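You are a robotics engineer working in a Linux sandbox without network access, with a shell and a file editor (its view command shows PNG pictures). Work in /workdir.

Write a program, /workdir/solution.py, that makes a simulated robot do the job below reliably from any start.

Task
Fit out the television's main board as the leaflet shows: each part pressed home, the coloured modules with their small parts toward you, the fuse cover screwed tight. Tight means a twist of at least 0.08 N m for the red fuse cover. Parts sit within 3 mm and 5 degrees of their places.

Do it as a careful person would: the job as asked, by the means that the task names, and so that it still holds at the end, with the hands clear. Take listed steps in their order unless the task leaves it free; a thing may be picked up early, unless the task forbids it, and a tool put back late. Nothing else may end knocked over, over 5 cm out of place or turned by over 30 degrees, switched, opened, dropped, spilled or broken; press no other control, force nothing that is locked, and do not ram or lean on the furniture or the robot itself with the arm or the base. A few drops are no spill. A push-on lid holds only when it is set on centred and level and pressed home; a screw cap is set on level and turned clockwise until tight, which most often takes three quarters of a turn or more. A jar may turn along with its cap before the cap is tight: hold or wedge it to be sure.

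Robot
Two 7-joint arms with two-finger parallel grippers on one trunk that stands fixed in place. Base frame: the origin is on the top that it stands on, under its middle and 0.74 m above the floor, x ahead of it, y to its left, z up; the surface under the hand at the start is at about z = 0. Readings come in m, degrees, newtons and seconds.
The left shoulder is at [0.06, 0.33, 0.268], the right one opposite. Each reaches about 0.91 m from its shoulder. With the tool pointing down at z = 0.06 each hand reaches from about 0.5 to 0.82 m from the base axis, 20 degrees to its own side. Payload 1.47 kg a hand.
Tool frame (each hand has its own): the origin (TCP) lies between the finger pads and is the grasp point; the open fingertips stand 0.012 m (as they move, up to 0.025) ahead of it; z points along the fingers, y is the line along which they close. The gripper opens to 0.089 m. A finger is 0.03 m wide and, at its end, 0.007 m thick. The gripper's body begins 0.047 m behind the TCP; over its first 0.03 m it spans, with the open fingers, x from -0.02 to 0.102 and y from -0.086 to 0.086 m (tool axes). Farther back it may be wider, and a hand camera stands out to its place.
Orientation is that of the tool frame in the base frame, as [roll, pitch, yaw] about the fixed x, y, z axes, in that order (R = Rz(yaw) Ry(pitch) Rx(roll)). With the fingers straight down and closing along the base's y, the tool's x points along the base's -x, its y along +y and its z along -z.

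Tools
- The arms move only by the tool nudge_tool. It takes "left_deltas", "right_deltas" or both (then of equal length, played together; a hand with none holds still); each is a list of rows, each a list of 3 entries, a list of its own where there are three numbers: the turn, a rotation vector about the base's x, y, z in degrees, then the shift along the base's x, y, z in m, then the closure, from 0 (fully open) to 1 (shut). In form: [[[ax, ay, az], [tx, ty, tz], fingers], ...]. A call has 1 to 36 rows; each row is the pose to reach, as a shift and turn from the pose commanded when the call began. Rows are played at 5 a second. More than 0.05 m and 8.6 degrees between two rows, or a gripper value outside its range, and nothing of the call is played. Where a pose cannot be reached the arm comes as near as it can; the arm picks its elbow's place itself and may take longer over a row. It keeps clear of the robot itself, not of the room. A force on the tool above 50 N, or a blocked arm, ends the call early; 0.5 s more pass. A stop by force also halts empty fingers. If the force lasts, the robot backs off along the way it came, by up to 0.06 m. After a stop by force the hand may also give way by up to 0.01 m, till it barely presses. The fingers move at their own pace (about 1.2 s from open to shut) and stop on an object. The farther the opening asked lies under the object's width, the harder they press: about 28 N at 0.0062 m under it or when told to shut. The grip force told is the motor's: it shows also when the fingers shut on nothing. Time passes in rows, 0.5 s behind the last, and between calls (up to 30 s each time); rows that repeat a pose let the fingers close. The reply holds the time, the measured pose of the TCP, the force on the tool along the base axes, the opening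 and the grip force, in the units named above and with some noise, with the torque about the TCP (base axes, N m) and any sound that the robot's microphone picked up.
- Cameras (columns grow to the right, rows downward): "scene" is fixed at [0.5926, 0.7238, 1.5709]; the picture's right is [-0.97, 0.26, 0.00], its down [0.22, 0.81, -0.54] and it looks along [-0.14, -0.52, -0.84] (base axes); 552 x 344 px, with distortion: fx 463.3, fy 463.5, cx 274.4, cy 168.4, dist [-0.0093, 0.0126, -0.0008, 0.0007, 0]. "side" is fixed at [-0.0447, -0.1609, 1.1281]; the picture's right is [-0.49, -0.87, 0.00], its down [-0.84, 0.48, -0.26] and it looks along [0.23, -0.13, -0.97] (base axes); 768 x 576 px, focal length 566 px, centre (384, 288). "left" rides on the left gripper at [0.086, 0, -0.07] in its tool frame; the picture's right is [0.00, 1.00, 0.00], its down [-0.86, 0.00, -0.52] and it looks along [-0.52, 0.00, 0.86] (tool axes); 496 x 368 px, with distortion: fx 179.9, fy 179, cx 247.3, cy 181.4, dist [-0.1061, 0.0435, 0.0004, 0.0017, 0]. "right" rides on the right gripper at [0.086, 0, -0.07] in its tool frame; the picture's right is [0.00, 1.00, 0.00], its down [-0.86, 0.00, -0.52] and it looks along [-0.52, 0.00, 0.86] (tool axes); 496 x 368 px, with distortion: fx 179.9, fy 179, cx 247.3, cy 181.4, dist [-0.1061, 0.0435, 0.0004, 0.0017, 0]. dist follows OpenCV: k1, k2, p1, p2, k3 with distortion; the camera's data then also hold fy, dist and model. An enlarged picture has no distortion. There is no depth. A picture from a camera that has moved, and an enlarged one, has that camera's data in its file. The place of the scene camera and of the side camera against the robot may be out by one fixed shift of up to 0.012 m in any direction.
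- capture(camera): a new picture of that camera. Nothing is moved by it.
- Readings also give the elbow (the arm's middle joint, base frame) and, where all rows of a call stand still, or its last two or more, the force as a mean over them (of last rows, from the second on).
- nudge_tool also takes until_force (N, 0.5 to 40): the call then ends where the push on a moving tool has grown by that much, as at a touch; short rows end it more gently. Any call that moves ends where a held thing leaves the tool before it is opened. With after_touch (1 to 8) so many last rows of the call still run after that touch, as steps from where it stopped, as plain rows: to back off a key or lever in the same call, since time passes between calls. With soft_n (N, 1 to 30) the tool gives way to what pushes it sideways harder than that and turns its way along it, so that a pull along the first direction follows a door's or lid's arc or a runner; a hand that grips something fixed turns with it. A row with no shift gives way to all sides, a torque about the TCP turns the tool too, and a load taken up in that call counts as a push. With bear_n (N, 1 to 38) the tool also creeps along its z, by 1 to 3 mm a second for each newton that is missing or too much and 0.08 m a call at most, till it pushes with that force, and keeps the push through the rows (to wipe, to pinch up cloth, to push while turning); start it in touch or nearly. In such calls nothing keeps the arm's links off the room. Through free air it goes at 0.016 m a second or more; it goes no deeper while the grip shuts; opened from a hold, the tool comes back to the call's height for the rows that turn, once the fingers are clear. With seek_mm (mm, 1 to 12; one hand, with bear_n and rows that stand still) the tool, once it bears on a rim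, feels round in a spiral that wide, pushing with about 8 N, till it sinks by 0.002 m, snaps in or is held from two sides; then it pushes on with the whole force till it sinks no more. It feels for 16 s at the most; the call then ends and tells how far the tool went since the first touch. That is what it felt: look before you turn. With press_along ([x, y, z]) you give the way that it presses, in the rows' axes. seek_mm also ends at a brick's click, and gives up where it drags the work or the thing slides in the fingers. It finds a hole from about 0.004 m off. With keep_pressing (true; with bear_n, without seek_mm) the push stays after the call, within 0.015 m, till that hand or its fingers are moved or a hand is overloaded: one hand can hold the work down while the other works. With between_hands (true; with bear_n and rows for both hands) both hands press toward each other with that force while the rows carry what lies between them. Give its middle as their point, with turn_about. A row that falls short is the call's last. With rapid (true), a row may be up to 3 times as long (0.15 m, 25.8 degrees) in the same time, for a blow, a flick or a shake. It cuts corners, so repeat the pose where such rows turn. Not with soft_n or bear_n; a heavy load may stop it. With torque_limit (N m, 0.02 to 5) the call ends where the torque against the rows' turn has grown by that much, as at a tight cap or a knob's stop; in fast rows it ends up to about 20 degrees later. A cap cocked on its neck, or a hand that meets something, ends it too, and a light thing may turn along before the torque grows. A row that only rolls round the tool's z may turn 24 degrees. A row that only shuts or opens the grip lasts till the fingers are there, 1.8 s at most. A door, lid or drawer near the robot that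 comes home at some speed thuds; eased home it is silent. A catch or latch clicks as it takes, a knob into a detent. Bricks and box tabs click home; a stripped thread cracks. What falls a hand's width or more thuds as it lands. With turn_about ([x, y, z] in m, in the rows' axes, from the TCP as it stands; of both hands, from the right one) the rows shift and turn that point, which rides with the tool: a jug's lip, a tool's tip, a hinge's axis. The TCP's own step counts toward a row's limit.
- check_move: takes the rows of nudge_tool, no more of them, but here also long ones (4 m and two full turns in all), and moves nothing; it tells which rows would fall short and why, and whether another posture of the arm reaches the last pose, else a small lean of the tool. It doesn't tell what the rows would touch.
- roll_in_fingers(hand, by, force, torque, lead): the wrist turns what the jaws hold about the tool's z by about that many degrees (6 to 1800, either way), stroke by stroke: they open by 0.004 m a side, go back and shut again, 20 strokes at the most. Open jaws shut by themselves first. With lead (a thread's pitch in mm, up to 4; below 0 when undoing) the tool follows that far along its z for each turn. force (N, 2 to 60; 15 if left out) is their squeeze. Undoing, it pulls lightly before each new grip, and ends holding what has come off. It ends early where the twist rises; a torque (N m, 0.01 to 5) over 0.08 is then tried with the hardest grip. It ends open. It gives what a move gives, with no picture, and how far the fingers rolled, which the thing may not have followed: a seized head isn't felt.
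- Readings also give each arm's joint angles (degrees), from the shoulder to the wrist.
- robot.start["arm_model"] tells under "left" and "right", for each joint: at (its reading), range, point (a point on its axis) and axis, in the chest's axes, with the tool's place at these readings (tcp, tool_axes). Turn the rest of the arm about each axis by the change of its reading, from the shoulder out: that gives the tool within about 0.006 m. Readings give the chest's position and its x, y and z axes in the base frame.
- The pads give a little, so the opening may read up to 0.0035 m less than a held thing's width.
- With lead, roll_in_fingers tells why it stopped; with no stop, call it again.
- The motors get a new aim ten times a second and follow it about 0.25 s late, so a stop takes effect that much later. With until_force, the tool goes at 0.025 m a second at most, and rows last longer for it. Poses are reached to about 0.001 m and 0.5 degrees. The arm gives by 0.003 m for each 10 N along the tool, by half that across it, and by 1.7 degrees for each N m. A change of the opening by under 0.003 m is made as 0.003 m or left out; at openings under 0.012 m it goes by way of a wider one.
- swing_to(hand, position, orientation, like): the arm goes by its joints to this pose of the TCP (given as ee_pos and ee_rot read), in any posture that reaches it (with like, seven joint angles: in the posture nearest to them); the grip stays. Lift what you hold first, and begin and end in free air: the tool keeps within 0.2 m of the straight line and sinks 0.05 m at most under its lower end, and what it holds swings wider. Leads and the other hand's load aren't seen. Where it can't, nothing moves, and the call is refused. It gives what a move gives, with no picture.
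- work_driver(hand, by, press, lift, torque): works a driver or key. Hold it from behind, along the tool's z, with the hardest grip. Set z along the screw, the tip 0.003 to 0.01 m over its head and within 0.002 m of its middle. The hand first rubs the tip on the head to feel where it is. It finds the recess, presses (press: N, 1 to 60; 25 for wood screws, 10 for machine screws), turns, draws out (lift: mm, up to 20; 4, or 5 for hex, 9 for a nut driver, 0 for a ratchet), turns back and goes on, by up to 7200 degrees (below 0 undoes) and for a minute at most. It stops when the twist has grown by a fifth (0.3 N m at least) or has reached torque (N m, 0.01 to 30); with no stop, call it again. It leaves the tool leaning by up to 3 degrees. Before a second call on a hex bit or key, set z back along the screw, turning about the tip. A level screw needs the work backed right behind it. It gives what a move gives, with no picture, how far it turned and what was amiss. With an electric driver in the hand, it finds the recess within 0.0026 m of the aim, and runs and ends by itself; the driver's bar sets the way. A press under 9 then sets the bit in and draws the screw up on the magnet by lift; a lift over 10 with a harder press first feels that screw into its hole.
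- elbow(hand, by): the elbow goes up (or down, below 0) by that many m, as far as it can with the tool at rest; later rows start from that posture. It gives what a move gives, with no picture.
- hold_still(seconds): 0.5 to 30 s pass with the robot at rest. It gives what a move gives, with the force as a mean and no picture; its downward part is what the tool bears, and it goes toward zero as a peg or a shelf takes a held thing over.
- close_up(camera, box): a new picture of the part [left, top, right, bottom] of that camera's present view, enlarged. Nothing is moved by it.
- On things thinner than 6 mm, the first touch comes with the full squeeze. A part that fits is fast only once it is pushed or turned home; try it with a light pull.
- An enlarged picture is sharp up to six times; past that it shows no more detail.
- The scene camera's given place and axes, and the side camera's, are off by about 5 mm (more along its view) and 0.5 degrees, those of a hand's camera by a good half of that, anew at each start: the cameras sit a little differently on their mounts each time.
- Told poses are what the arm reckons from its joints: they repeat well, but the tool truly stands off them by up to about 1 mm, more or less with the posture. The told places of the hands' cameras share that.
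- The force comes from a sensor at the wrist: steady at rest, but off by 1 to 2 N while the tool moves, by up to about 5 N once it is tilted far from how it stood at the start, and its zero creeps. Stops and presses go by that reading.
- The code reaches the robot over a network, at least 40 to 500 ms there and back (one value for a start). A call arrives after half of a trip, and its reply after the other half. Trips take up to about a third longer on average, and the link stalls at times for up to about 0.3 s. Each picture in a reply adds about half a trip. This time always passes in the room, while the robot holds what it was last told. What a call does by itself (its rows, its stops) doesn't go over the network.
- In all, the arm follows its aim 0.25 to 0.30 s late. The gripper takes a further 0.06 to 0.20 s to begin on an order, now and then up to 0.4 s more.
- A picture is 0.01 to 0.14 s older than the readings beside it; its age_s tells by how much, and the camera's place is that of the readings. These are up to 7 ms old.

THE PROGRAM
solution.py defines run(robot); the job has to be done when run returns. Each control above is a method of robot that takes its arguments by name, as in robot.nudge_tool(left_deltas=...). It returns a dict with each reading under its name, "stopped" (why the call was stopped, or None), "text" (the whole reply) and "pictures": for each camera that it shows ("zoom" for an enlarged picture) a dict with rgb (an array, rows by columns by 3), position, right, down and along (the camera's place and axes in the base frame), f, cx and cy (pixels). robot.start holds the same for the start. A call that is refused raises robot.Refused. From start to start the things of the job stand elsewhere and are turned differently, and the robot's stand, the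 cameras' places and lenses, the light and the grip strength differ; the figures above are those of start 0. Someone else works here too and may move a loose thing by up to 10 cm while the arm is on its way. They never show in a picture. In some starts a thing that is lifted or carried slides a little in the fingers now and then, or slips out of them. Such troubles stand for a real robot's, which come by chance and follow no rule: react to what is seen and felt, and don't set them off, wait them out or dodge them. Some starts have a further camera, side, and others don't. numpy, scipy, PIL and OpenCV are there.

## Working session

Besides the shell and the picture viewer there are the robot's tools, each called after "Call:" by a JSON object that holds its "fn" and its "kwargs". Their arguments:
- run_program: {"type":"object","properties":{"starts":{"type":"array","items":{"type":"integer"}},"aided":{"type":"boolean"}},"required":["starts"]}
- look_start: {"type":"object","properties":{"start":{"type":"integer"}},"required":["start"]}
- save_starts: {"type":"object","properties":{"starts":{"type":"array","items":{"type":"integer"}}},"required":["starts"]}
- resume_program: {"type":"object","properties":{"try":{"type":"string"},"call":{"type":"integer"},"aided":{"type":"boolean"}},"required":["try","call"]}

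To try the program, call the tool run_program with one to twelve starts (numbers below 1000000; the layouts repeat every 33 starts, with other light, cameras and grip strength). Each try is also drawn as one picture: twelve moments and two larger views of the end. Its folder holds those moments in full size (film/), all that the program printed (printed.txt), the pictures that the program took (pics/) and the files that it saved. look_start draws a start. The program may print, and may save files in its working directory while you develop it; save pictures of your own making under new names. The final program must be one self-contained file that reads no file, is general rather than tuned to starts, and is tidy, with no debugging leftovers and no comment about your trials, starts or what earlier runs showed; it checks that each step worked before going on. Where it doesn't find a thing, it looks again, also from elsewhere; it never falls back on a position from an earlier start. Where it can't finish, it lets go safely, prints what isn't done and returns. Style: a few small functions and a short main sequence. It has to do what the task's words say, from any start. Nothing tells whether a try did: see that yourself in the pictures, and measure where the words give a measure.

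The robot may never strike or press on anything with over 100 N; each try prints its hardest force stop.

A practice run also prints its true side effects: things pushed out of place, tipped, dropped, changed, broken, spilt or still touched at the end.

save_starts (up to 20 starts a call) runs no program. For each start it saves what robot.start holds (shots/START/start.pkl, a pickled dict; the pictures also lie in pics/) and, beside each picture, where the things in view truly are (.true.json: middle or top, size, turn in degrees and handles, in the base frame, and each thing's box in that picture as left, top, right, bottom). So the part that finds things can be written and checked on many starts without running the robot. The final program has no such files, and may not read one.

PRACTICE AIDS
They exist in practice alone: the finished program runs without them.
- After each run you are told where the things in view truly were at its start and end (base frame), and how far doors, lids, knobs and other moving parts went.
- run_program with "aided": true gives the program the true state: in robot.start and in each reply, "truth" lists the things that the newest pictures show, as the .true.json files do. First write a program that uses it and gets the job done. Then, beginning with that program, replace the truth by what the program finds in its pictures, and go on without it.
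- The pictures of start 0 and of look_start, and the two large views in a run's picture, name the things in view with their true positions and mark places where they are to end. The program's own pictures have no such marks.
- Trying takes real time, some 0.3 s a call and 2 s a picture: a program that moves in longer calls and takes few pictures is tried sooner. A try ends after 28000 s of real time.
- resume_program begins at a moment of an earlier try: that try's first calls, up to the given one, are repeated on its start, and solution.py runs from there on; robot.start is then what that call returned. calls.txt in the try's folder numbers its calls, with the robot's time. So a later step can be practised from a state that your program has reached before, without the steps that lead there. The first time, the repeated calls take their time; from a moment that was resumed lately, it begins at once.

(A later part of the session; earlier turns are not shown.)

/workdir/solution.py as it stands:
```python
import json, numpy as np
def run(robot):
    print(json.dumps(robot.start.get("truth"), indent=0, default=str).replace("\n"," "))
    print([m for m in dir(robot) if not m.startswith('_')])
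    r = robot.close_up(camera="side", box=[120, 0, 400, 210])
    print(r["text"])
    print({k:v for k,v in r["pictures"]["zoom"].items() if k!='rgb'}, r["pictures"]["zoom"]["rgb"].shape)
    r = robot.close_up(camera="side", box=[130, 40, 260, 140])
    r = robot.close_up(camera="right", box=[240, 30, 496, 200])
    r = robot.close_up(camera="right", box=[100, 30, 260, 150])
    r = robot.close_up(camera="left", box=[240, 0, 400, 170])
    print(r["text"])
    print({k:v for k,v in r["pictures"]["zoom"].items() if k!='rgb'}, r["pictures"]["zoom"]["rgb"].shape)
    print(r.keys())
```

View /workdir/runs/004_start0/film.png

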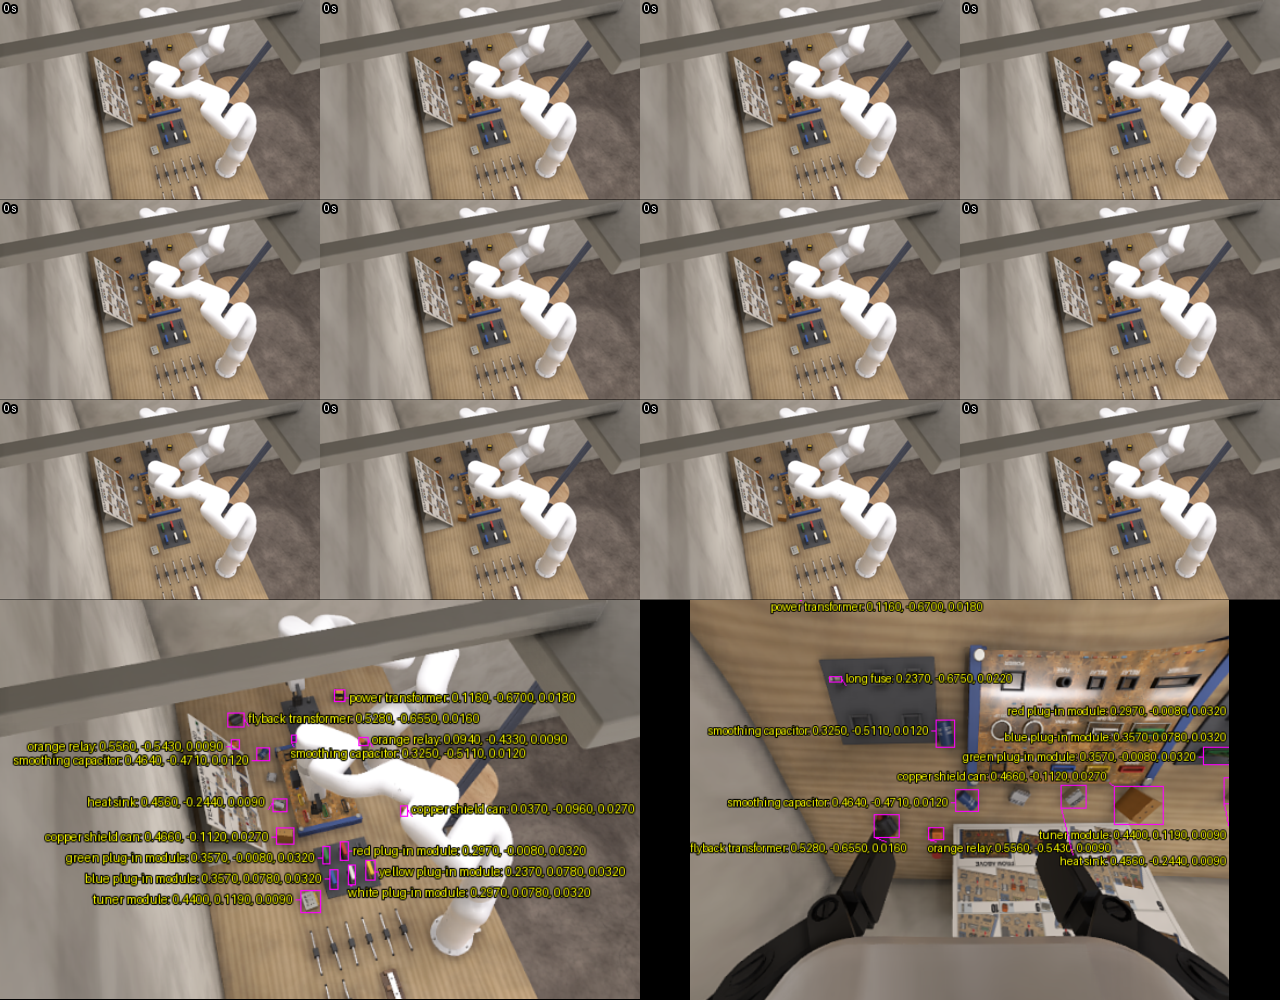

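View /workdir/runs/004_start0/pics/001_zoom.png

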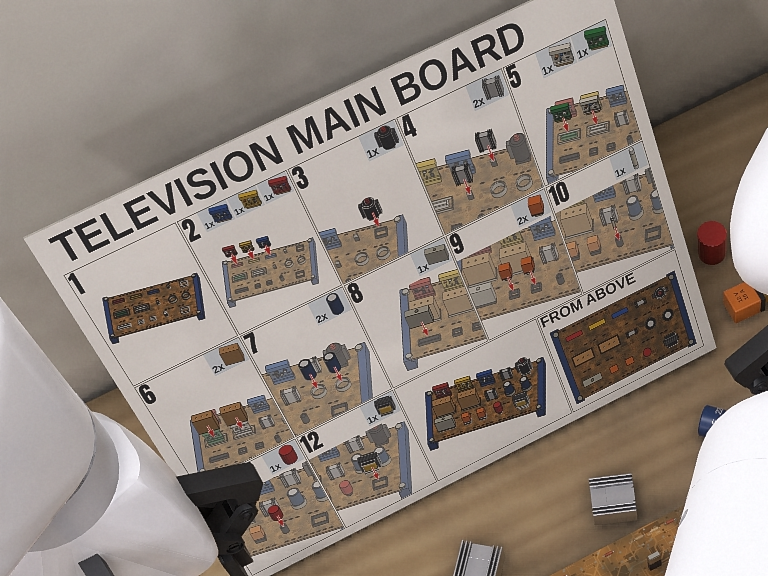

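View /workdir/runs/004_start0/pics/003_zoom.png

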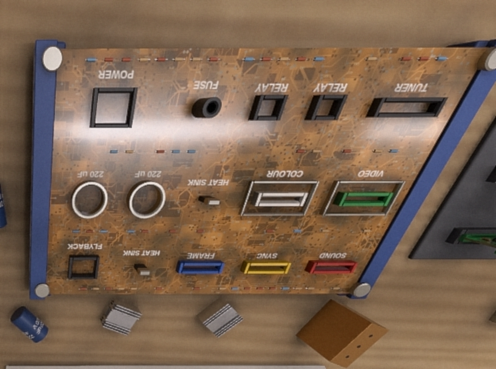

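```bash
cd /workdir; python3 - <<'EOF'
import json,glob,collections,pickle
for s in range(33):
    d=pickle.load(open(f'shots/{s}/start.pkl','rb'))
    things={}
    for f in glob.glob(f'shots/{s}/pics/*.true.json'):
        for t in json.load(open(f))['things']:
            things[(t['name'],tuple(t['centre']))]=t
    c=collections.Counter(k[0] for k in things)
    print(s, list(d['pictures']), d['left_ee_pos'], d['right_ee_pos'], len(things))
    if s<3: 
        for k,t in sorted(things.items()): print('   ',{a:b for a,b in t.items() if a!='box'})
EOF
```

```text
0 ['scene', 'right', 'left', 'side'] [0.3876, -0.0565, 0.3213] [0.3354, -0.4829, 0.285] 16
    {'name': 'blue plug-in module', 'centre': [0.357, 0.078, 0.032], 'size': [0.046, 0.012, 0.049], 'yaw': -90.0, 'tilt': 0, 'foot_top_z': [0.007, 0.056]}
    {'name': 'copper shield can', 'centre': [0.037, -0.096, 0.027], 'size': [0.055, 0.025, 0.055], 'yaw': 6.0, 'tilt': 0, 'foot_top_z': [0.0, 0.055]}
    {'name': 'copper shield can', 'centre': [0.466, -0.112, 0.027], 'size': [0.055, 0.025, 0.055], 'yaw': -21.0, 'tilt': 0, 'foot_top_z': [0.0, 0.055]}
    {'name': 'flyback transformer', 'centre': [0.528, -0.655, 0.016], 'size': [0.046, 0.031, 0.06], 'yaw': -70.0, 'tilt': 90, 'foot_top_z': [0.0, 0.031]}
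    {'name': 'green plug-in module', 'centre': [0.357, -0.008, 0.032], 'size': [0.046, 0.012, 0.049], 'yaw': -90.0, 'tilt': 0, 'foot_top_z': [0.007, 0.056]}
    {'name': 'heat sink', 'centre': [0.456, -0.244, 0.009], 'size': [0.032, 0.018, 0.034], 'yaw': 50.0, 'tilt': 90, 'foot_top_z': [0.0, 0.018]}
    {'name': 'long fuse', 'centre': [0.237, -0.675, 0.022], 'size': [0.006, 0.006, 0.032], 'yaw': -90.0, 'tilt': 0, 'foot_top_z': [0.006, 0.038]}
    {'name': 'orange relay', 'centre': [0.094, -0.433, 0.009], 'size': [0.022, 0.018, 0.035], 'yaw': 73.0, 'tilt': 90, 'foot_top_z': [0.0, 0.018]}
    {'name': 'orange relay', 'centre': [0.556, -0.543, 0.009], 'size': [0.022, 0.018, 0.035], 'yaw': 178.0, 'tilt': 90, 'foot_top_z': [0.0, 0.018]}
    {'name': 'power transformer', 'centre': [0.116, -0.67, 0.018], 'size': [0.044, 0.036, 0.045], 'yaw': -19.0, 'tilt': 90, 'foot_top_z': [0.0, 0.036]}
    {'name': 'red plug-in module', 'centre': [0.297, -0.008, 0.032], 'size': [0.046, 0.012, 0.049], 'yaw': -90.0, 'tilt': 0, 'foot_top_z': [0.007, 0.056]}
    {'name': 'smoothing capacitor', 'centre': [0.325, -0.511, 0.012], 'size': [0.025, 0.024, 0.042], 'yaw': -81.0, 'tilt': 90, 'foot_top_z': [0.0, 0.024]}
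    {'name': 'smoothing capacitor', 'centre': [0.464, -0.471, 0.012], 'size': [0.025, 0.024, 0.042], 'yaw': 134.0, 'tilt': 90, 'foot_top_z': [0.0, 0.024]}
    {'name': 'tuner module', 'centre': [0.44, 0.119, 0.009], 'size': [0.054, 0.018, 0.047], 'yaw': 94.0, 'tilt': 90, 'foot_top_z': [0.0, 0.018]}
    {'name': 'white plug-in module', 'centre': [0.297, 0.078, 0.032], 'size': [0.046, 0.012, 0.049], 'yaw': -90.0, 'tilt': 0, 'foot_top_z': [0.007, 0.056]}
    {'name': 'yellow plug-in module', 'centre': [0.237, 0.078, 0.032], 'size': [0.046, 0.012, 0.049], 'yaw': -90.0, 'tilt': 0, 'foot_top_z': [0.007, 0.056]}
1 ['scene', 'right', 'left', 'side'] [0.5271, 0.0855, 0.3641] [0.3708, -0.2771, 0.3195] 16
    {'name': 'blue plug-in module', 'centre': [0.407, 0.228, 0.032], 'size': [0.046, 0.012, 0.049], 'yaw': -90.0, 'tilt': 0, 'foot_top_z': [0.007, 0.056]}
    {'name': 'copper shield can', 'centre': [0.422, 0.305, 0.027], 'size': [0.055, 0.025, 0.055], 'yaw': 103.0, 'tilt': 0, 'foot_top_z': [0.0, 0.055]}
    {'name': 'copper shield can', 'centre': [0.508, -0.008, 0.027], 'size': [0.055, 0.025, 0.055], 'yaw': -175.0, 'tilt': 0, 'foot_top_z': [0.0, 0.055]}
    {'name': 'flyback transformer', 'centre': [0.525, -0.389, 0.016], 'size': [0.046, 0.031, 0.06], 'yaw': -82.0, 'tilt': 90, 'foot_top_z': [0.0, 0.031]}
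    {'name': 'green plug-in module', 'centre': [0.407, 0.142, 0.032], 'size': [0.046, 0.012, 0.049], 'yaw': -90.0, 'tilt': 0, 'foot_top_z': [0.007, 0.056]}
    {'name': 'heat sink', 'centre': [0.207, -0.333, 0.009], 'size': [0.032, 0.018, 0.034], 'yaw': 10.0, 'tilt': 90, 'foot_top_z': [0.0, 0.018]}
    {'name': 'long fuse', 'centre': [0.287, -0.525, 0.022], 'size': [0.006, 0.006, 0.032], 'yaw': -90.0, 'tilt': 0, 'foot_top_z': [0.006, 0.038]}
    {'name': 'orange relay', 'centre': [0.229, -0.278, 0.009], 'size': [0.022, 0.018, 0.035], 'yaw': 101.0, 'tilt': 90, 'foot_top_z': [0.0, 0.018]}
    {'name': 'orange relay', 'centre': [0.52, -0.463, 0.009], 'size': [0.022, 0.018, 0.035], 'yaw': -133.0, 'tilt': 90, 'foot_top_z': [0.0, 0.018]}
    {'name': 'power transformer', 'centre': [0.678, -0.437, 0.018], 'size': [0.044, 0.036, 0.045], 'yaw': 46.0, 'tilt': 90, 'foot_top_z': [0.0, 0.036]}
    {'name': 'red plug-in module', 'centre': [0.347, 0.142, 0.032], 'size': [0.046, 0.012, 0.049], 'yaw': -90.0, 'tilt': 0, 'foot_top_z': [0.007, 0.056]}
    {'name': 'smoothing capacitor', 'centre': [0.294, -0.601, 0.012], 'size': [0.025, 0.024, 0.042], 'yaw': -118.0, 'tilt': 90, 'foot_top_z': [0.0, 0.024]}
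    {'name': 'smoothing capacitor', 'centre': [0.535, -0.221, 0.012], 'size': [0.025, 0.024, 0.042], 'yaw': 78.0, 'tilt': 90, 'foot_top_z': [0.0, 0.024]}
    {'name': 'tuner module', 'centre': [0.521, 0.165, 0.009], 'size': [0.054, 0.018, 0.047], 'yaw': 40.0, 'tilt': 90, 'foot_top_z': [0.0, 0.018]}
    {'name': 'white plug-in module', 'centre': [0.347, 0.228, 0.032], 'size': [0.046, 0.012, 0.049], 'yaw': -90.0, 'tilt': 0, 'foot_top_z': [0.007, 0.056]}
    {'name': 'yellow plug-in module', 'centre': [0.287, 0.228, 0.032], 'size': [0.046, 0.012, 0.049], 'yaw': -90.0, 'tilt': 0, 'foot_top_z': [0.007, 0.056]}
2 ['scene', 'right', 'left', 'side'] [0.3712, 0.1252, 0.3093] [0.432, -0.316, 0.2802] 16
    {'name': 'blue plug-in module', 'centre': [0.407, 0.428, 0.032], 'size': [0.046, 0.012, 0.049], 'yaw': -90.0, 'tilt': 0, 'foot_top_z': [0.007, 0.056]}
    {'name': 'copper shield can', 'centre': [0.131, 0.475, 0.027], 'size': [0.055, 0.025, 0.055], 'yaw': -122.0, 'tilt': 0, 'foot_top_z': [0.0, 0.055]}
    {'name': 'copper shield can', 'centre': [0.5, 0.511, 0.027], 'size': [0.055, 0.025, 0.055], 'yaw': 97.0, 'tilt': 0, 'foot_top_z': [0.0, 0.055]}
    {'name': 'flyback transformer', 'centre': [0.353, -0.177, 0.022], 'size': [0.046, 0.031, 0.06], 'yaw': -105.0, 'tilt': 90, 'foot_top_z': [0.006, 0.037]}
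    {'name': 'green plug-in module', 'centre': [0.407, 0.342, 0.032], 'size': [0.046, 0.012, 0.049], 'yaw': -90.0, 'tilt': 0, 'foot_top_z': [0.007, 0.056]}
    {'name': 'heat sink', 'centre': [0.483, -0.049, 0.009], 'size': [0.032, 0.018, 0.034], 'yaw': 165.0, 'tilt': 90, 'foot_top_z': [0.0, 0.018]}
    {'name': 'long fuse', 'centre': [0.287, -0.325, 0.022], 'size': [0.006, 0.006, 0.032], 'yaw': -90.0, 'tilt': 0, 'foot_top_z': [0.006, 0.038]}
    {'name': 'orange relay', 'centre': [0.131, -0.213, 0.009], 'size': [0.022, 0.018, 0.035], 'yaw': 38.0, 'tilt': 90, 'foot_top_z': [0.0, 0.018]}
    {'name': 'orange relay', 'centre': [0.666, -0.209, 0.009], 'size': [0.022, 0.018, 0.035], 'yaw': 136.0, 'tilt': 90, 'foot_top_z': [0.0, 0.018]}
    {'name': 'power transformer', 'centre': [0.399, -0.428, 0.018], 'size': [0.044, 0.036, 0.045], 'yaw': -68.0, 'tilt': 90, 'foot_top_z': [0.0, 0.036]}
    {'name': 'red plug-in module', 'centre': [0.347, 0.342, 0.032], 'size': [0.046, 0.012, 0.049], 'yaw': -90.0, 'tilt': 0, 'foot_top_z': [0.007, 0.056]}
    {'name': 'smoothing capacitor', 'centre': [0.422, -0.245, 0.013], 'size': [0.025, 0.024, 0.042], 'yaw': 131.0, 'tilt': 90, 'foot_top_z': [-0.005, 0.03]}
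    {'name': 'smoothing capacitor', 'centre': [0.505, -0.127, 0.012], 'size': [0.025, 0.024, 0.042], 'yaw': 19.0, 'tilt': 90, 'foot_top_z': [0.0, 0.024]}
    {'name': 'tuner module', 'centre': [0.406, 0.272, 0.012], 'size': [0.054, 0.018, 0.047], 'yaw': -86.0, 'tilt': 90, 'foot_top_z': [0.0, 0.025]}
    {'name': 'white plug-in module', 'centre': [0.347, 0.428, 0.032], 'size': [0.046, 0.012, 0.049], 'yaw': -90.0, 'tilt': 0, 'foot_top_z': [0.007, 0.056]}
    {'name': 'yellow plug-in module', 'centre': [0.287, 0.428, 0.032], 'size': [0.046, 0.012, 0.049], 'yaw': -90.0, 'tilt': 0, 'foot_top_z': [0.007, 0.056]}
3 ['scene', 'right', 'left', 'side'] [0.4603, -0.047, 0.259] [0.0683, -0.7305, 0.3549] 16
4 ['scene', 'right', 'left', 'side'] [0.4378, 0.1504, 0.2646] [0.4544, -0.1921, 0.2619] 16
5 ['scene', 'right', 'left', 'side'] [0.4623, -0.0106, 0.3435] [0.3725, -0.3911, 0.339] 16
6 ['scene', 'right', 'left', 'side'] [0.4164, 0.2027, 0.2904] [0.3767, -0.1069, 0.3142] 16
7 ['scene', 'right', 'left', 'side'] [0.3875, -0.0558, 0.288] [0.3731, -0.5208, 0.3161] 16
8 ['scene', 'right', 'left', 'side'] [0.4616, -0.0294, 0.3284] [0.3571, -0.4171, 0.3355] 16
9 ['scene', 'right', 'left', 'side'] [0.4013, 0.2301, 0.2824] [0.4479, -0.1167, 0.2546] 16
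10 ['scene', 'right', 'left', 'side'] [0.4621, -0.032, 0.3477] [0.4089, -0.5088, 0.3233] 16
11 ['scene', 'right', 'left', 'side'] [0.3714, 0.1247, 0.3353] [0.4064, -0.2218, 0.3325] 16
12 ['scene', 'right', 'left', 'side'] [0.3902, -0.0306, 0.2969] [0.0665, -0.6242, 0.2969] 16
13 ['scene', 'right', 'left', 'side'] [0.3647, 0.1421, 0.3355] [0.4066, -0.2209, 0.2592] 16
14 ['scene', 'right', 'left', 'side'] [0.3192, 0.0288, 0.3641] [0.3783, -0.2666, 0.3209] 16
15 ['scene', 'right', 'left', 'side'] [0.3878, 0.3936, 0.341] [0.4625, 0.0157, 0.3474] 16
16 ['scene', 'right', 'left', 'side'] [0.3651, 0.1422, 0.3216] [0.4059, -0.2232, 0.3049] 16
17 ['scene', 'right', 'left', 'side'] [0.3617, 0.1489, 0.3532] [0.4202, -0.1942, 0.3155] 16
18 ['scene', 'right', 'left', 'side'] [0.4325, 0.1634, 0.2875] [0.3602, -0.154, 0.3305] 16
19 ['scene', 'right', 'left', 'side'] [0.3531, 0.169, 0.3267] [0.3368, -0.1993, 0.3476] 16
20 ['scene', 'right', 'left', 'side'] [0.3906, 0.0326, 0.3171] [0.3797, -0.2646, 0.3092] 16
21 ['scene', 'right', 'left', 'side'] [0.4611, -0.043, 0.2347] [0.0689, -0.7301, 0.3396] 16
22 ['scene', 'right', 'left', 'side'] [0.4609, -0.0423, 0.2342] [0.4392, -0.3836, 0.2923] 16
23 ['scene', 'right', 'left', 'side'] [0.3863, 0.0648, 0.3162] [0.3775, -0.2682, 0.3044] 16
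24 ['scene', 'right', 'left', 'side'] [0.3798, 0.0965, 0.3194] [0.437, -0.3498, 0.3328] 16
25 ['scene', 'right', 'left', 'side'] [0.3668, 0.1372, 0.3563] [0.3966, -0.2387, 0.3058] 16
26 ['scene', 'right', 'left', 'side'] [0.3829, 0.0807, 0.3024] [0.3238, -0.2195, 0.3636] 16
27 ['scene', 'right', 'left', 'side'] [0.3658, 0.1396, 0.3421] [0.3333, -0.2057, 0.3551] 16
28 ['scene', 'right', 'left', 'side'] [0.462, 0.0223, 0.302] [0.3837, -0.2589, 0.3301] 16
29 ['scene', 'right', 'left', 'side'] [0.3879, 0.0542, 0.2882] [0.3384, -0.1976, 0.3516] 16
30 ['scene', 'right', 'left', 'side'] [0.364, 0.143, 0.3109] [0.4177, -0.1989, 0.2714] 16
31 ['scene', 'right', 'left', 'side'] [0.4627, -0.0133, 0.3138] [0.368, -0.5234, 0.3054] 16
32 ['scene', 'right', 'left', 'side'] [0.4625, -0.023, 0.3114] [0.3272, -0.4926, 0.3644] 16
```

```bash
cd /workdir; mkdir -p dev; python3 -c "import matplotlib; print(matplotlib.__version__)"; pip list 2>/dev/null | head -40; which gcc g++ cc clang; cat > dev/layouts.py <<'EOF'
import json,glob,collections,pickle,numpy as np,cv2
def things(s):
    th={}
    for f in glob.glob(f'/workdir/shots/{s}/pics/*.true.json'):
        for t in json.load(open(f))['things']:
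            th[(t['name'],tuple(t['centre']))]=t
    return list(th.values())
if __name__=='__main__':
    for s in range(33):
        T=things(s)
        red=[t for t in T if t['name'].startswith('red')][0]
        fuse=[t for t in T if 'fuse' in t['name']][0]
        odd=[(t['name'][:8],t['tilt'],t['foot_top_z']) for t in T if ('plug' not in t['name'] and 'fuse' not in t['name'] and (t['tilt'] not in (0,90) or abs(t['foot_top_z'][0])>0.0005 or abs(t['foot_top_z'][1]-(t['size'][1] if t['tilt']==90 else t['size'][2]))>0.0015 or (t['tilt']==0)!=('can' in t['name'])))]
        print(s,red['centre'],red['yaw'],fuse['centre'],odd)
EOF
python3 dev/layouts.py
```

```text
0 [0.297, -0.008, 0.032] -90.0 [0.237, -0.675, 0.022] []
1 [0.347, 0.142, 0.032] -90.0 [0.287, -0.525, 0.022] []
2 [0.347, 0.342, 0.032] -90.0 [0.287, -0.325, 0.022] [('tuner mo', 90, [0.0, 0.025]), ('flyback ', 90, [0.006, 0.037]), ('smoothin', 90, [-0.005, 0.03])]Traceback (most recent call last):
  File "<string>", line 1, in <module>
    import matplotlib; print(matplotlib.__version__)
    ^^^^^^^^^^^^^^^^^
ModuleNotFoundError: No module named 'matplotlib'
which: no gcc in (/usr/local/sbin:/usr/local/bin:/usr/sbin:/usr/bin:/sbin:/bin)
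which: no g++ in (/usr/local/sbin:/usr/local/bin:/usr/sbin:/usr/bin:/sbin:/bin)
which: no cc in (/usr/local/sbin:/usr/local/bin:/usr/sbin:/usr/bin:/sbin:/bin)
which: no clang in (/usr/local/sbin:/usr/local/bin:/usr/sbin:/usr/bin:/sbin:/bin)
Traceback (most recent call last):
  File "/workdir/dev/layouts.py", line 12, in <module>
    fuse=[t for t in T if 'fuse' in t['name']][0]
         ~~~~~~~~~~~~~~~~~~~~~~~~~~~~~~~~~~~~~^^^
IndexError: list index out of range
```

```bash
cd /workdir; cat > dev/plot_layouts.py <<'EOF'
import sys; sys.path.insert(0,'/workdir/dev')
from layouts import *
col={'copper':(40,110,190),'flyback':(30,30,30),'heat':(150,150,150),'orange':(0,140,255),'power':(0,200,220),'smoothing':(160,60,0),'tuner':(120,160,120),'long':(255,0,255),'red':(0,0,255),'blue':(255,0,0),'green':(0,160,0),'white':(200,200,200),'yellow':(0,220,255)}
S=200
def px(x,y): return (int((0.8-y)*S),int((0.85-x)*S))
tiles=[]
for s in range(33):
    im=np.full((int(1.0*S),int(1.75*S),3),255,np.uint8)
    T=things(s)
    red=[t for t in T if t['name'].startswith('red pl')][0]['centre']
    for y in (0.33,-0.33): cv2.circle(im,px(0.06,y),int(.065*S),(0,0,0),1)
    bx,by=red[0]+0.003,red[1]-0.292
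    cv2.rectangle(im,px(bx+.11,by+.18),px(bx-.11,by-.18),(180,220,250),-1)
    for t in T:
        c=t['centre']; L,W=(t['size'][0],t['size'][2]) if t['tilt']>45 else t['size'][:2]
        a=np.radians(t['yaw']); u=np.array([np.cos(a),np.sin(a)]); v=np.array([-u[1],u[0]])
        if t['tilt']>45: L,W=max(L,W),min(L,W)
        P=[px(*(np.array(c[:2])+i*u*L/2+j*v*W/2)) for i,j in((1,1),(1,-1),(-1,-1),(-1,1))]
        cv2.fillPoly(im,[np.array(P)],col[t['name'].split()[0]])
    cv2.putText(im,str(s),(3,15),0,.5,(0,0,0),1); cv2.rectangle(im,(0,0),(im.shape[1]-1,im.shape[0]-1),(0,0,0),1)
    tiles.append(im)
tiles+= [np.full_like(tiles[0],255)]*2
cv2.imwrite('/workdir/dev/layouts.png',np.vstack([np.hstack(tiles[i*5:i*5+5]) for i in range(7)]))
EOF
python3 dev/plot_layouts.py
```

```text
(no output)
```

View /workdir/dev/layouts.png

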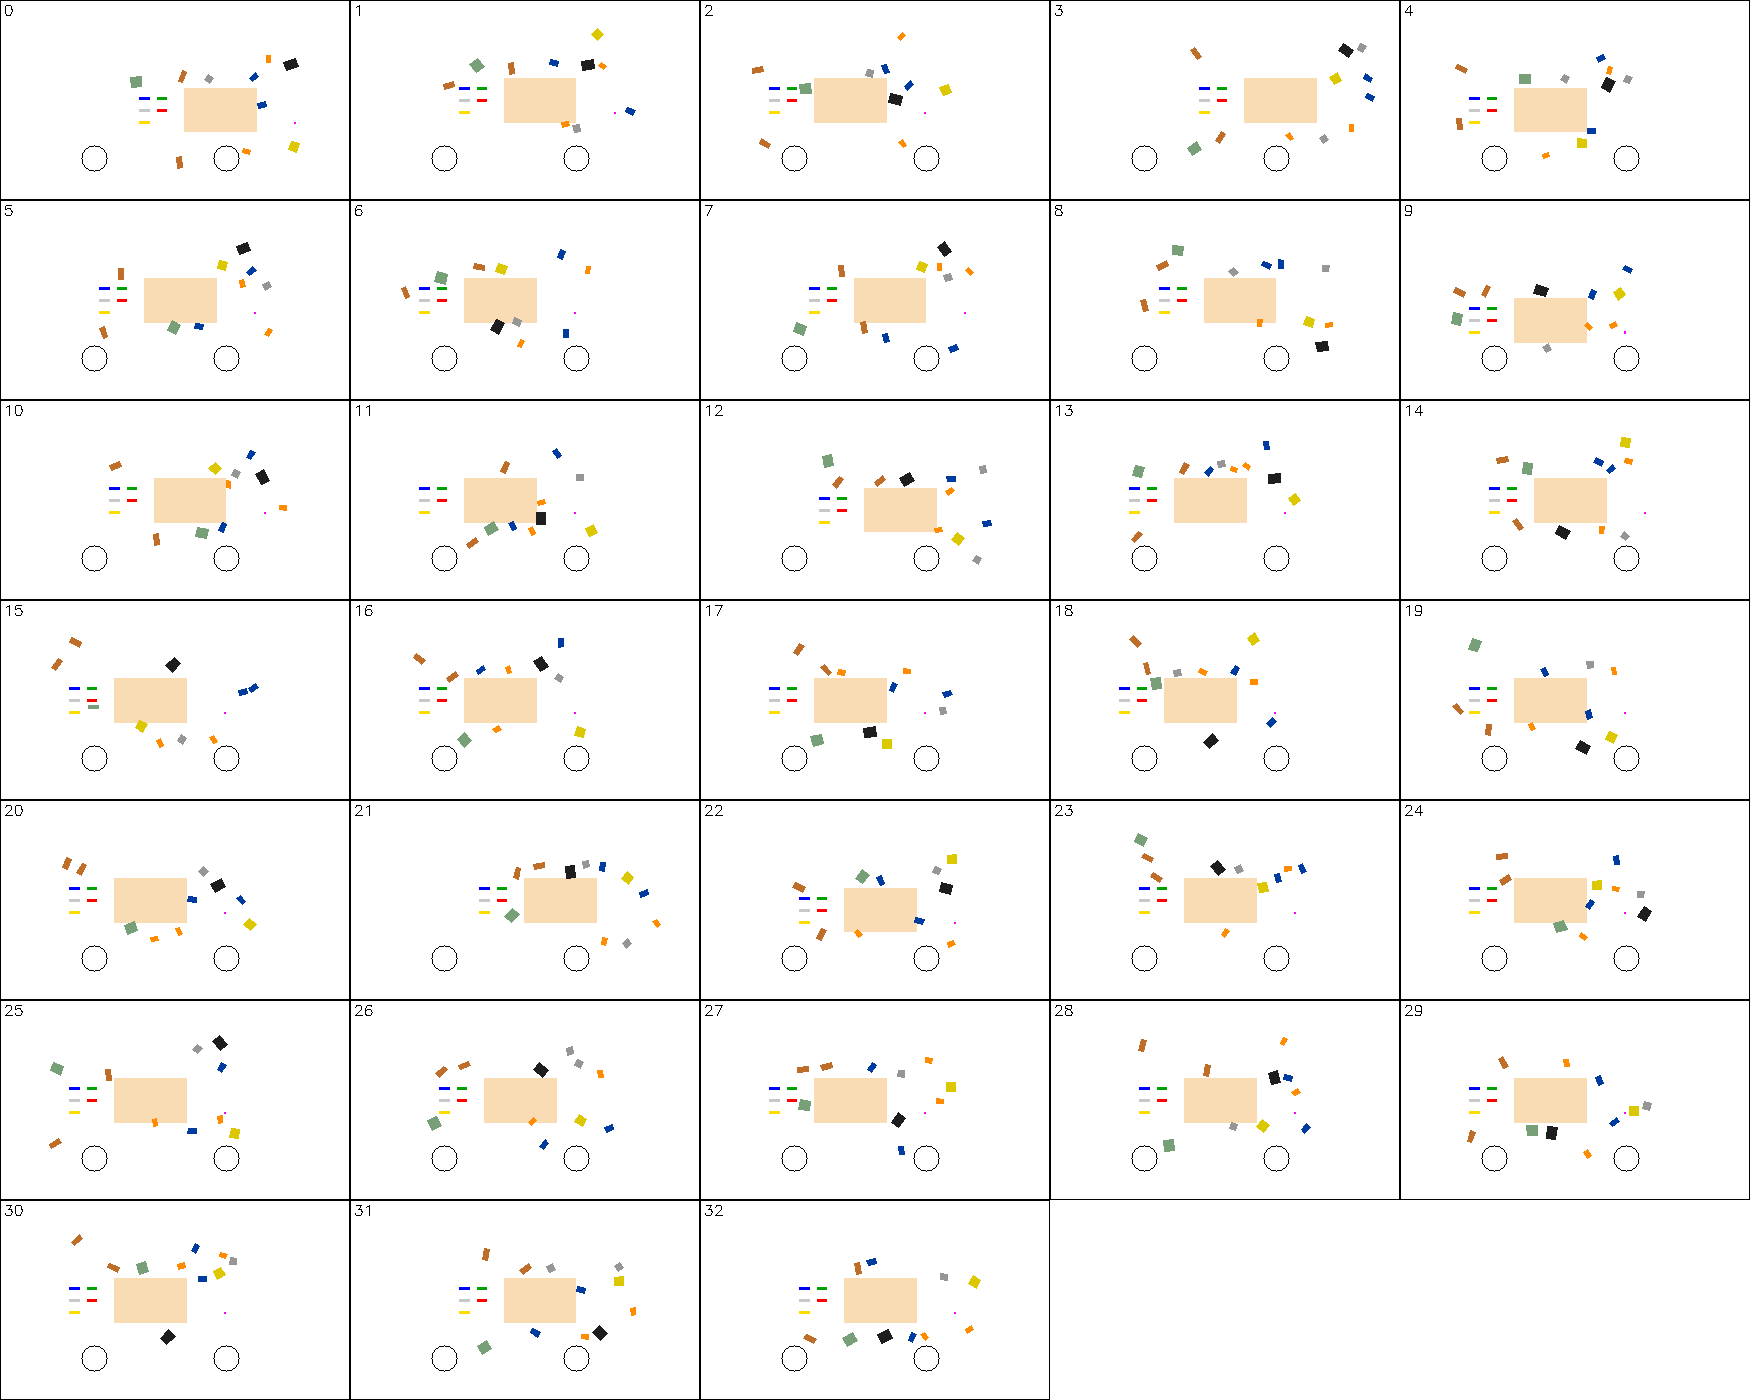

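```bash
cd /workdir; python3 - <<'EOF'
import cv2,numpy as np,pickle
tiles=[]
for s in range(2,14):
    im=cv2.imread(f'shots/{s}/pics/000_side.png'); im=cv2.resize(im,(480,360),interpolation=cv2.INTER_AREA)
    cv2.putText(im,str(s),(3,20),0,.7,(0,255,255),2); tiles.append(im)
cv2.imwrite('dev/m.png',np.vstack([np.hstack(tiles[i*4:i*4+4]) for i in range(3)]))
for s in range(33):
    d=pickle.load(open(f'shots/{s}/start.pkl','rb'))
    p=d['pictures']
    print(s,p['scene']['position'],p['scene']['rgb'].shape[:2],p['scene']['f'],'|',p['side']['position'],'|',p['left']['rgb'].shape[:2],p['left']['f'],p['right']['f'],d['chest position'],d['chest axes'][0])
EOF
```

```text
0 [0.5926 0.7238 1.5709] (344, 552) 463.3 | [-0.0447 -0.1609  1.1281] | (368, 496) 179.9 179.9 [0.0001, -0.0, 0.268] [1.0, 0.0, 0.0]
1 [0.5878 0.8523 0.9995] (344, 552) 463.3 | [-0.5123  1.8409  0.5368] | (368, 496) 179.9 179.9 [-0.0, 0.0, 0.2679] [1.0, 0.0004, 0.0]
2 [-0.0027  0.8253  0.6573] (344, 552) 403.8 | [0.5138 0.0785 1.1604] | (368, 496) 179.9 179.9 [-0.0, -0.0001, 0.268] [1.0, 0.0, 0.0]
3 [0.583  0.2343 0.9729] (344, 552) 279.1 | [ 0.0066 -0.2826  1.197 ] | (368, 496) 179.9 179.9 [-0.0001, -0.0001, 0.268] [1.0, 0.0004, 0.0]
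4 [-0.0908  0.0104  0.7742] (344, 552) 217.1 | [ 0.1061 -0.039   1.178 ] | (368, 496) 179.9 179.9 [0.0001, -0.0, 0.2679] [1.0, 0.0004, 0.0]
5 [0.5565 0.8939 0.9474] (344, 552) 463.3 | [0.0761 0.7361 0.5011] | (368, 496) 179.9 179.9 [-0.0, 0.0, 0.268] [1.0, 0.0, 0.0]
6 [0.5477 0.8019 0.7967] (344, 552) 458.9 | [-0.2687  1.2317  0.4507] | (368, 496) 179.9 179.9 [-0.0001, -0.0001, 0.2681] [1.0, 0.0004, 0.0]
7 [0.4537 0.8381 1.0861] (344, 552) 447.5 | [ 0.0614 -0.3618  1.1432] | (368, 496) 179.9 179.9 [-0.0001, 0.0001, 0.2681] [1.0, 0.0004, 0.0]
8 [0.6185 0.5441 0.824 ] (344, 552) 400.8 | [-0.1836 -0.2345  1.4166] | (368, 496) 179.9 179.9 [-0.0, -0.0001, 0.2681] [1.0, 0.0, 0.0]
9 [0.4959 0.8965 0.7228] (344, 552) 405.9 | [-0.0987  0.1511  1.1332] | (368, 496) 179.9 179.9 [0.0001, 0.0001, 0.268] [1.0, 0.0, 0.0]
10 [0.5909 0.9053 0.8167] (344, 552) 463.3 | [0.0857 0.0485 1.1007] | (368, 496) 179.9 179.9 [-0.0, -0.0, 0.2681] [1.0, 0.0, 0.0]
11 [0.2396 0.7506 0.85  ] (344, 552) 434.7 | [ 0.0772 -0.1831  1.139 ] | (368, 496) 179.9 179.9 [0.0, -0.0002, 0.2678] [1.0, 0.0004, 0.0]
12 [ 0.0436 -0.2965  1.1569] (344, 552) 286.2 | [ 0.5442 -0.1117  1.4898] | (368, 496) 179.9 179.9 [0.0, -0.0001, 0.268] [1.0, 0.0, 0.0]
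13 [0.2492 1.0227 0.9439] (344, 552) 463.3 | [ 0.0055 -0.1063  1.0721] | (368, 496) 179.9 179.9 [0.0001, 0.0, 0.2679] [1.0, 0.0, 0.0]
14 [0.5151 0.6888 0.7566] (344, 552) 360.8 | [-0.0036  0.191   1.4062] | (368, 496) 179.9 179.9 [-0.0001, -0.0, 0.268] [1.0, 0.0004, 0.0]
15 [0.0166 0.793  0.7606] (344, 552) 463.3 | [ 0.5952 -0.1371  1.5024] | (368, 496) 179.9 179.9 [-0.0001, -0.0001, 0.2679] [1.0, 0.0004, 0.0]
16 [0.0676 0.8468 0.6942] (344, 552) 463.3 | [-0.1079 -0.2069  1.4205] | (368, 496) 179.9 179.9 [-0.0001, 0.0001, 0.268] [1.0, 0.0, 0.0]
17 [0.5494 0.6427 0.8095] (344, 552) 331.6 | [ 0.0314 -0.0341  1.1029] | (368, 496) 179.9 179.9 [0.0001, 0.0002, 0.268] [1.0, 0.0004, 0.0]
18 [0.4684 0.7917 0.774 ] (344, 552) 390.4 | [-0.0056  1.2277  0.5879] | (368, 496) 179.9 179.9 [0.0001, 0.0, 0.268] [1.0, 0.0004, 0.0]
19 [0.2798 0.845  0.7664] (344, 552) 401.8 | [-0.7554  1.9545  0.7086] | (368, 496) 179.9 179.9 [0.0001, -0.0001, 0.2681] [1.0, 0.0004, 0.0]
20 [-0.0874 -0.0032  0.7764] (344, 552) 213.8 | [-0.0519 -0.0979  1.1251] | (368, 496) 179.9 179.9 [0.0, -0.0001, 0.268] [1.0, 0.0004, 0.0]
21 [0.6482 0.2707 0.8491] (344, 552) 307.0 | [ 0.123  -0.4232  1.1087] | (368, 496) 179.9 179.9 [0.0, 0.0003, 0.2681] [1.0, 0.0004, 0.0]
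22 [0.4227 1.005  0.9253] (344, 552) 463.3 | [-0.3807  1.4825  0.4599] | (368, 496) 179.9 179.9 [0.0, -0.0002, 0.268] [1.0, 0.0, 0.0]
23 [0.6676 0.6538 0.7748] (344, 552) 340.8 | [0.1116 0.801  0.5712] | (368, 496) 179.9 179.9 [-0.0001, 0.0002, 0.268] [1.0, 0.0004, 0.0]
24 [0.1906 0.7342 0.7716] (344, 552) 408.5 | [0.135  0.0932 1.1192] | (368, 496) 179.9 179.9 [0.0001, -0.0002, 0.2679] [1.0, 0.0, 0.0]
25 [0.1484 0.9149 0.7537] (344, 552) 337.1 | [-0.9584  1.2538  0.5945] | (368, 496) 179.9 179.9 [-0.0002, -0.0002, 0.268] [1.0, 0.0004, 0.0]
26 [0.5952 0.6709 1.2583] (344, 552) 463.3 | [-0.5234  1.4352  0.4684] | (368, 496) 179.9 179.9 [0.0002, -0.0001, 0.2681] [1.0, 0.0004, 0.0]
27 [0.2316 0.8023 0.6886] (344, 552) 356.9 | [ 0.087  -0.1769  1.1099] | (368, 496) 179.9 179.9 [-0.0, -0.0, 0.268] [1.0, 0.0004, 0.0]
28 [0.3372 0.7451 0.7628] (344, 552) 381.2 | [-0.1255 -0.1982  1.4789] | (368, 496) 179.9 179.9 [0.0, -0.0, 0.2681] [1.0, 0.0004, 0.0]
29 [0.2628 0.726  0.7817] (344, 552) 388.1 | [-0.0811  1.2156  0.43  ] | (368, 496) 179.9 179.9 [-0.0001, -0.0, 0.268] [1.0, 0.0004, 0.0]
30 [0.5342 0.7949 0.7185] (344, 552) 334.4 | [ 0.0214 -0.1746  1.0779] | (368, 496) 179.9 179.9 [-0.0001, 0.0, 0.268] [1.0, 0.0004, 0.0]
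31 [0.4573 0.9531 0.8478] (344, 552) 463.3 | [ 0.0546 -0.1742  1.1633] | (368, 496) 179.9 179.9 [-0.0001, 0.0, 0.2681] [1.0, 0.0004, 0.0]
32 [0.5631 0.9053 0.8936] (344, 552) 463.3 | [-0.0022 -0.2078  1.0986] | (368, 496) 179.9 179.9 [0.0, 0.0001, 0.268] [1.0, 0.0, 0.0]
```

View /workdir/dev/m.png

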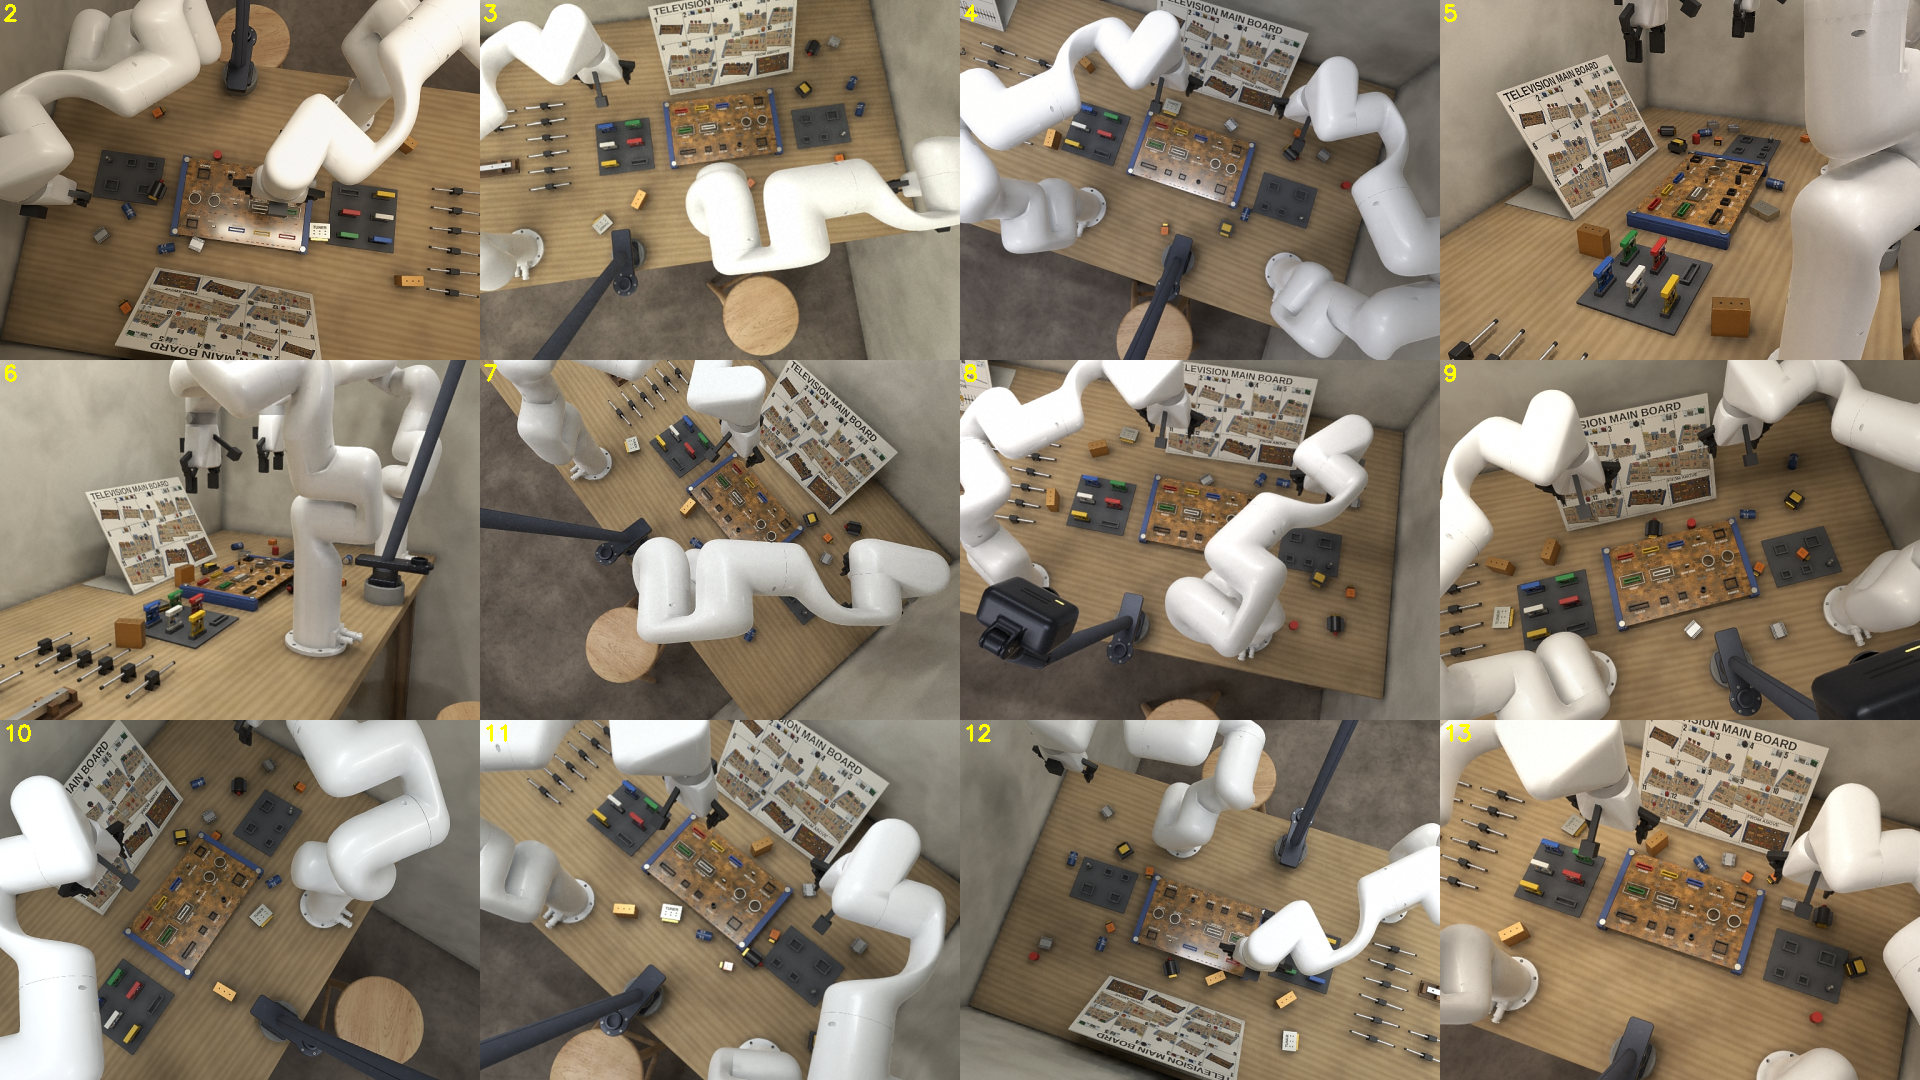

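```bash
cd /workdir; cat > dev/lib0.py <<'EOF'
import json, pickle, numpy as np, cv2
from scipy.spatial.transform import Rotation as Rot
np.set_printoptions(precision=4, suppress=True, linewidth=160)
CAM_P=np.array([0.086,0,-0.07]); 
_a=np.array([-0.5178,0,0.8555]); CAM_R=np.column_stack([[0,1,0],np.cross(_a,[0,1,0]),_a])
def rz(a): return Rot.from_euler('z',a,degrees=True).as_matrix()
def ry(a): return Rot.from_euler('y',a,degrees=True).as_matrix()
def rx(a): return Rot.from_euler('x',a,degrees=True).as_matrix()
DOWN=np.diag([-1.,1,-1])
class Hand:
    def __init__(s,robot,name):
        s.robot=robot; s.name=name; s.take(robot.start); s.p=s.mp.copy(); s.R=s.mR.copy(); s.g=0.
    def take(s,r):
        s.r=r; n=s.name
        s.mp=np.array(r[n+'_ee_pos']); s.mR=Rot.from_euler('xyz',r[n+'_ee_rot'],degrees=True).as_matrix()
        s.f=np.array(r[n+'_contact_force']); s.w=r[n+'_opening']; s.q=np.array(r[n+'_joint angles']); s.tq=np.array(r[n+'_torque'])
    def rows(s,p,R,g,step=0.04,astep=8):
        rv=Rot.from_matrix(R@s.R.T).as_rotvec(degrees=True); d=p-s.p
        n=max(1,int(np.ceil(max(np.linalg.norm(d)/step,np.linalg.norm(rv)/astep))))
        return [[(rv*i/n).tolist(),(d*i/n).tolist(),g] for i in range(1,n+1)]
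    def move(s,p=None,R=None,g=None,step=0.04,astep=8,hold=0,quiet=False,**kw):
        p=s.p if p is None else np.array(p,float); R=s.R if R is None else R; g=s.g if g is None else g
        rows=s.rows(p,R,g,step,astep)
        if len(rows)+hold>36:
            rv=Rot.from_matrix(R@s.R.T).as_rotvec()
            s.move((s.p+p)/2,Rot.from_rotvec(rv/2).as_matrix()@s.R,g,step,astep,**kw); return s.move(p,R,g,step,astep,hold,**kw)
        rows+=[rows[-1]]*hold
        r=s.robot.nudge_tool(**{s.name+'_deltas':rows},**kw); s.take(r); s.g=g
        if r['stopped'] or np.linalg.norm(s.mp-p)>0.004 or kw:
            if not quiet: print('MOVE',s.name,'stopped',r['stopped'],'err',s.mp-p,s.extra(r))
        if r['stopped'] or np.linalg.norm(s.mp-p)>0.02: s.p=s.mp.copy(); s.R=s.mR.copy()
        else: s.p=p; s.R=R
        return r
    def extra(s,r): return [l for l in r['text'].split('\n') if not l.startswith(('left_','right_','chest','t:'))]
    def swing(s,p,R,like=None):
        kw={} if like is None else {'like':list(map(float,like))}
        r=s.robot.swing_to(hand=s.name,position=list(map(float,p)),orientation=Rot.from_matrix(R).as_euler('xyz',degrees=True).tolist(),**kw)
        s.take(r); s.p=np.array(p,float); s.R=R; return r
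    def campose(s,target,dist,yaw,tilt,aim=(0,0)):
        """tool turned by yaw about z and leaned by tilt about its y (tilt 31 looks straight down)"""
        R=rz(yaw)@DOWN@ry(tilt); Rc=R@CAM_R
        v=np.array([aim[0],aim[1],1.]); v/=np.linalg.norm(v)
        return np.array(target)-Rc@v*dist-R@CAM_P,R
    def zoom(s,target,half):
        Rc=s.mR@CAM_R; c=Rc.T@(np.array(target)-s.mp-s.mR@CAM_P)
        x,y=c[:2]/c[2]; r2=x*x+y*y; k=1-0.1061*r2+0.0435*r2*r2
        u,v=247.3+179.9*x*k,181.4+179*y*k; h=179.9*half/c[2]
        box=[u-h*1.348,v-h,u+h*1.348,v+h]
        box=[max(0,box[0]),max(0,box[1]),min(496,box[2]),min(368,box[3])]
        return s.robot.close_up(camera=s.name,box=[int(round(b)) for b in box])['pictures']['zoom']
EOF
cat > dev/s1.py <<'EOF'
def run(robot):
    R=Hand(robot,'right'); L=Hand(robot,'left')
    r=L.move([0.3,0.3,0.3]); print(r['text']); print(r.keys(), r['pictures'].keys())
    # leaflet
    p,Q=R.campose([0.62,-0.30,0.12],0.33,0,-15); R.move(p,Q); print(R.q)
    robot.capture(camera='right')
    for b in ([120,90,376,280],[150,100,250,175],[240,100,340,175]):
        robot.close_up(camera='right',box=b)
    p,Q=R.campose([0.30,-0.30,0.03],0.30,0,31); R.move(p,Q); print(R.q)
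    robot.capture(camera='right')
    for y in (-0.42,-0.3,-0.18):
        for x in (0.25,0.35):
            R.zoom([x,y,0.03],0.06)
    print(robot.check_move(right_deltas=[[[0,0,0],[0.9,0,0],0]])['text'])
    print(robot.check_move(right_deltas=[[[0,0,0],[0.05,0,0],0]]))
EOF
cat dev/lib0.py dev/s1.py > solution.py
```

```text
(no output)
```

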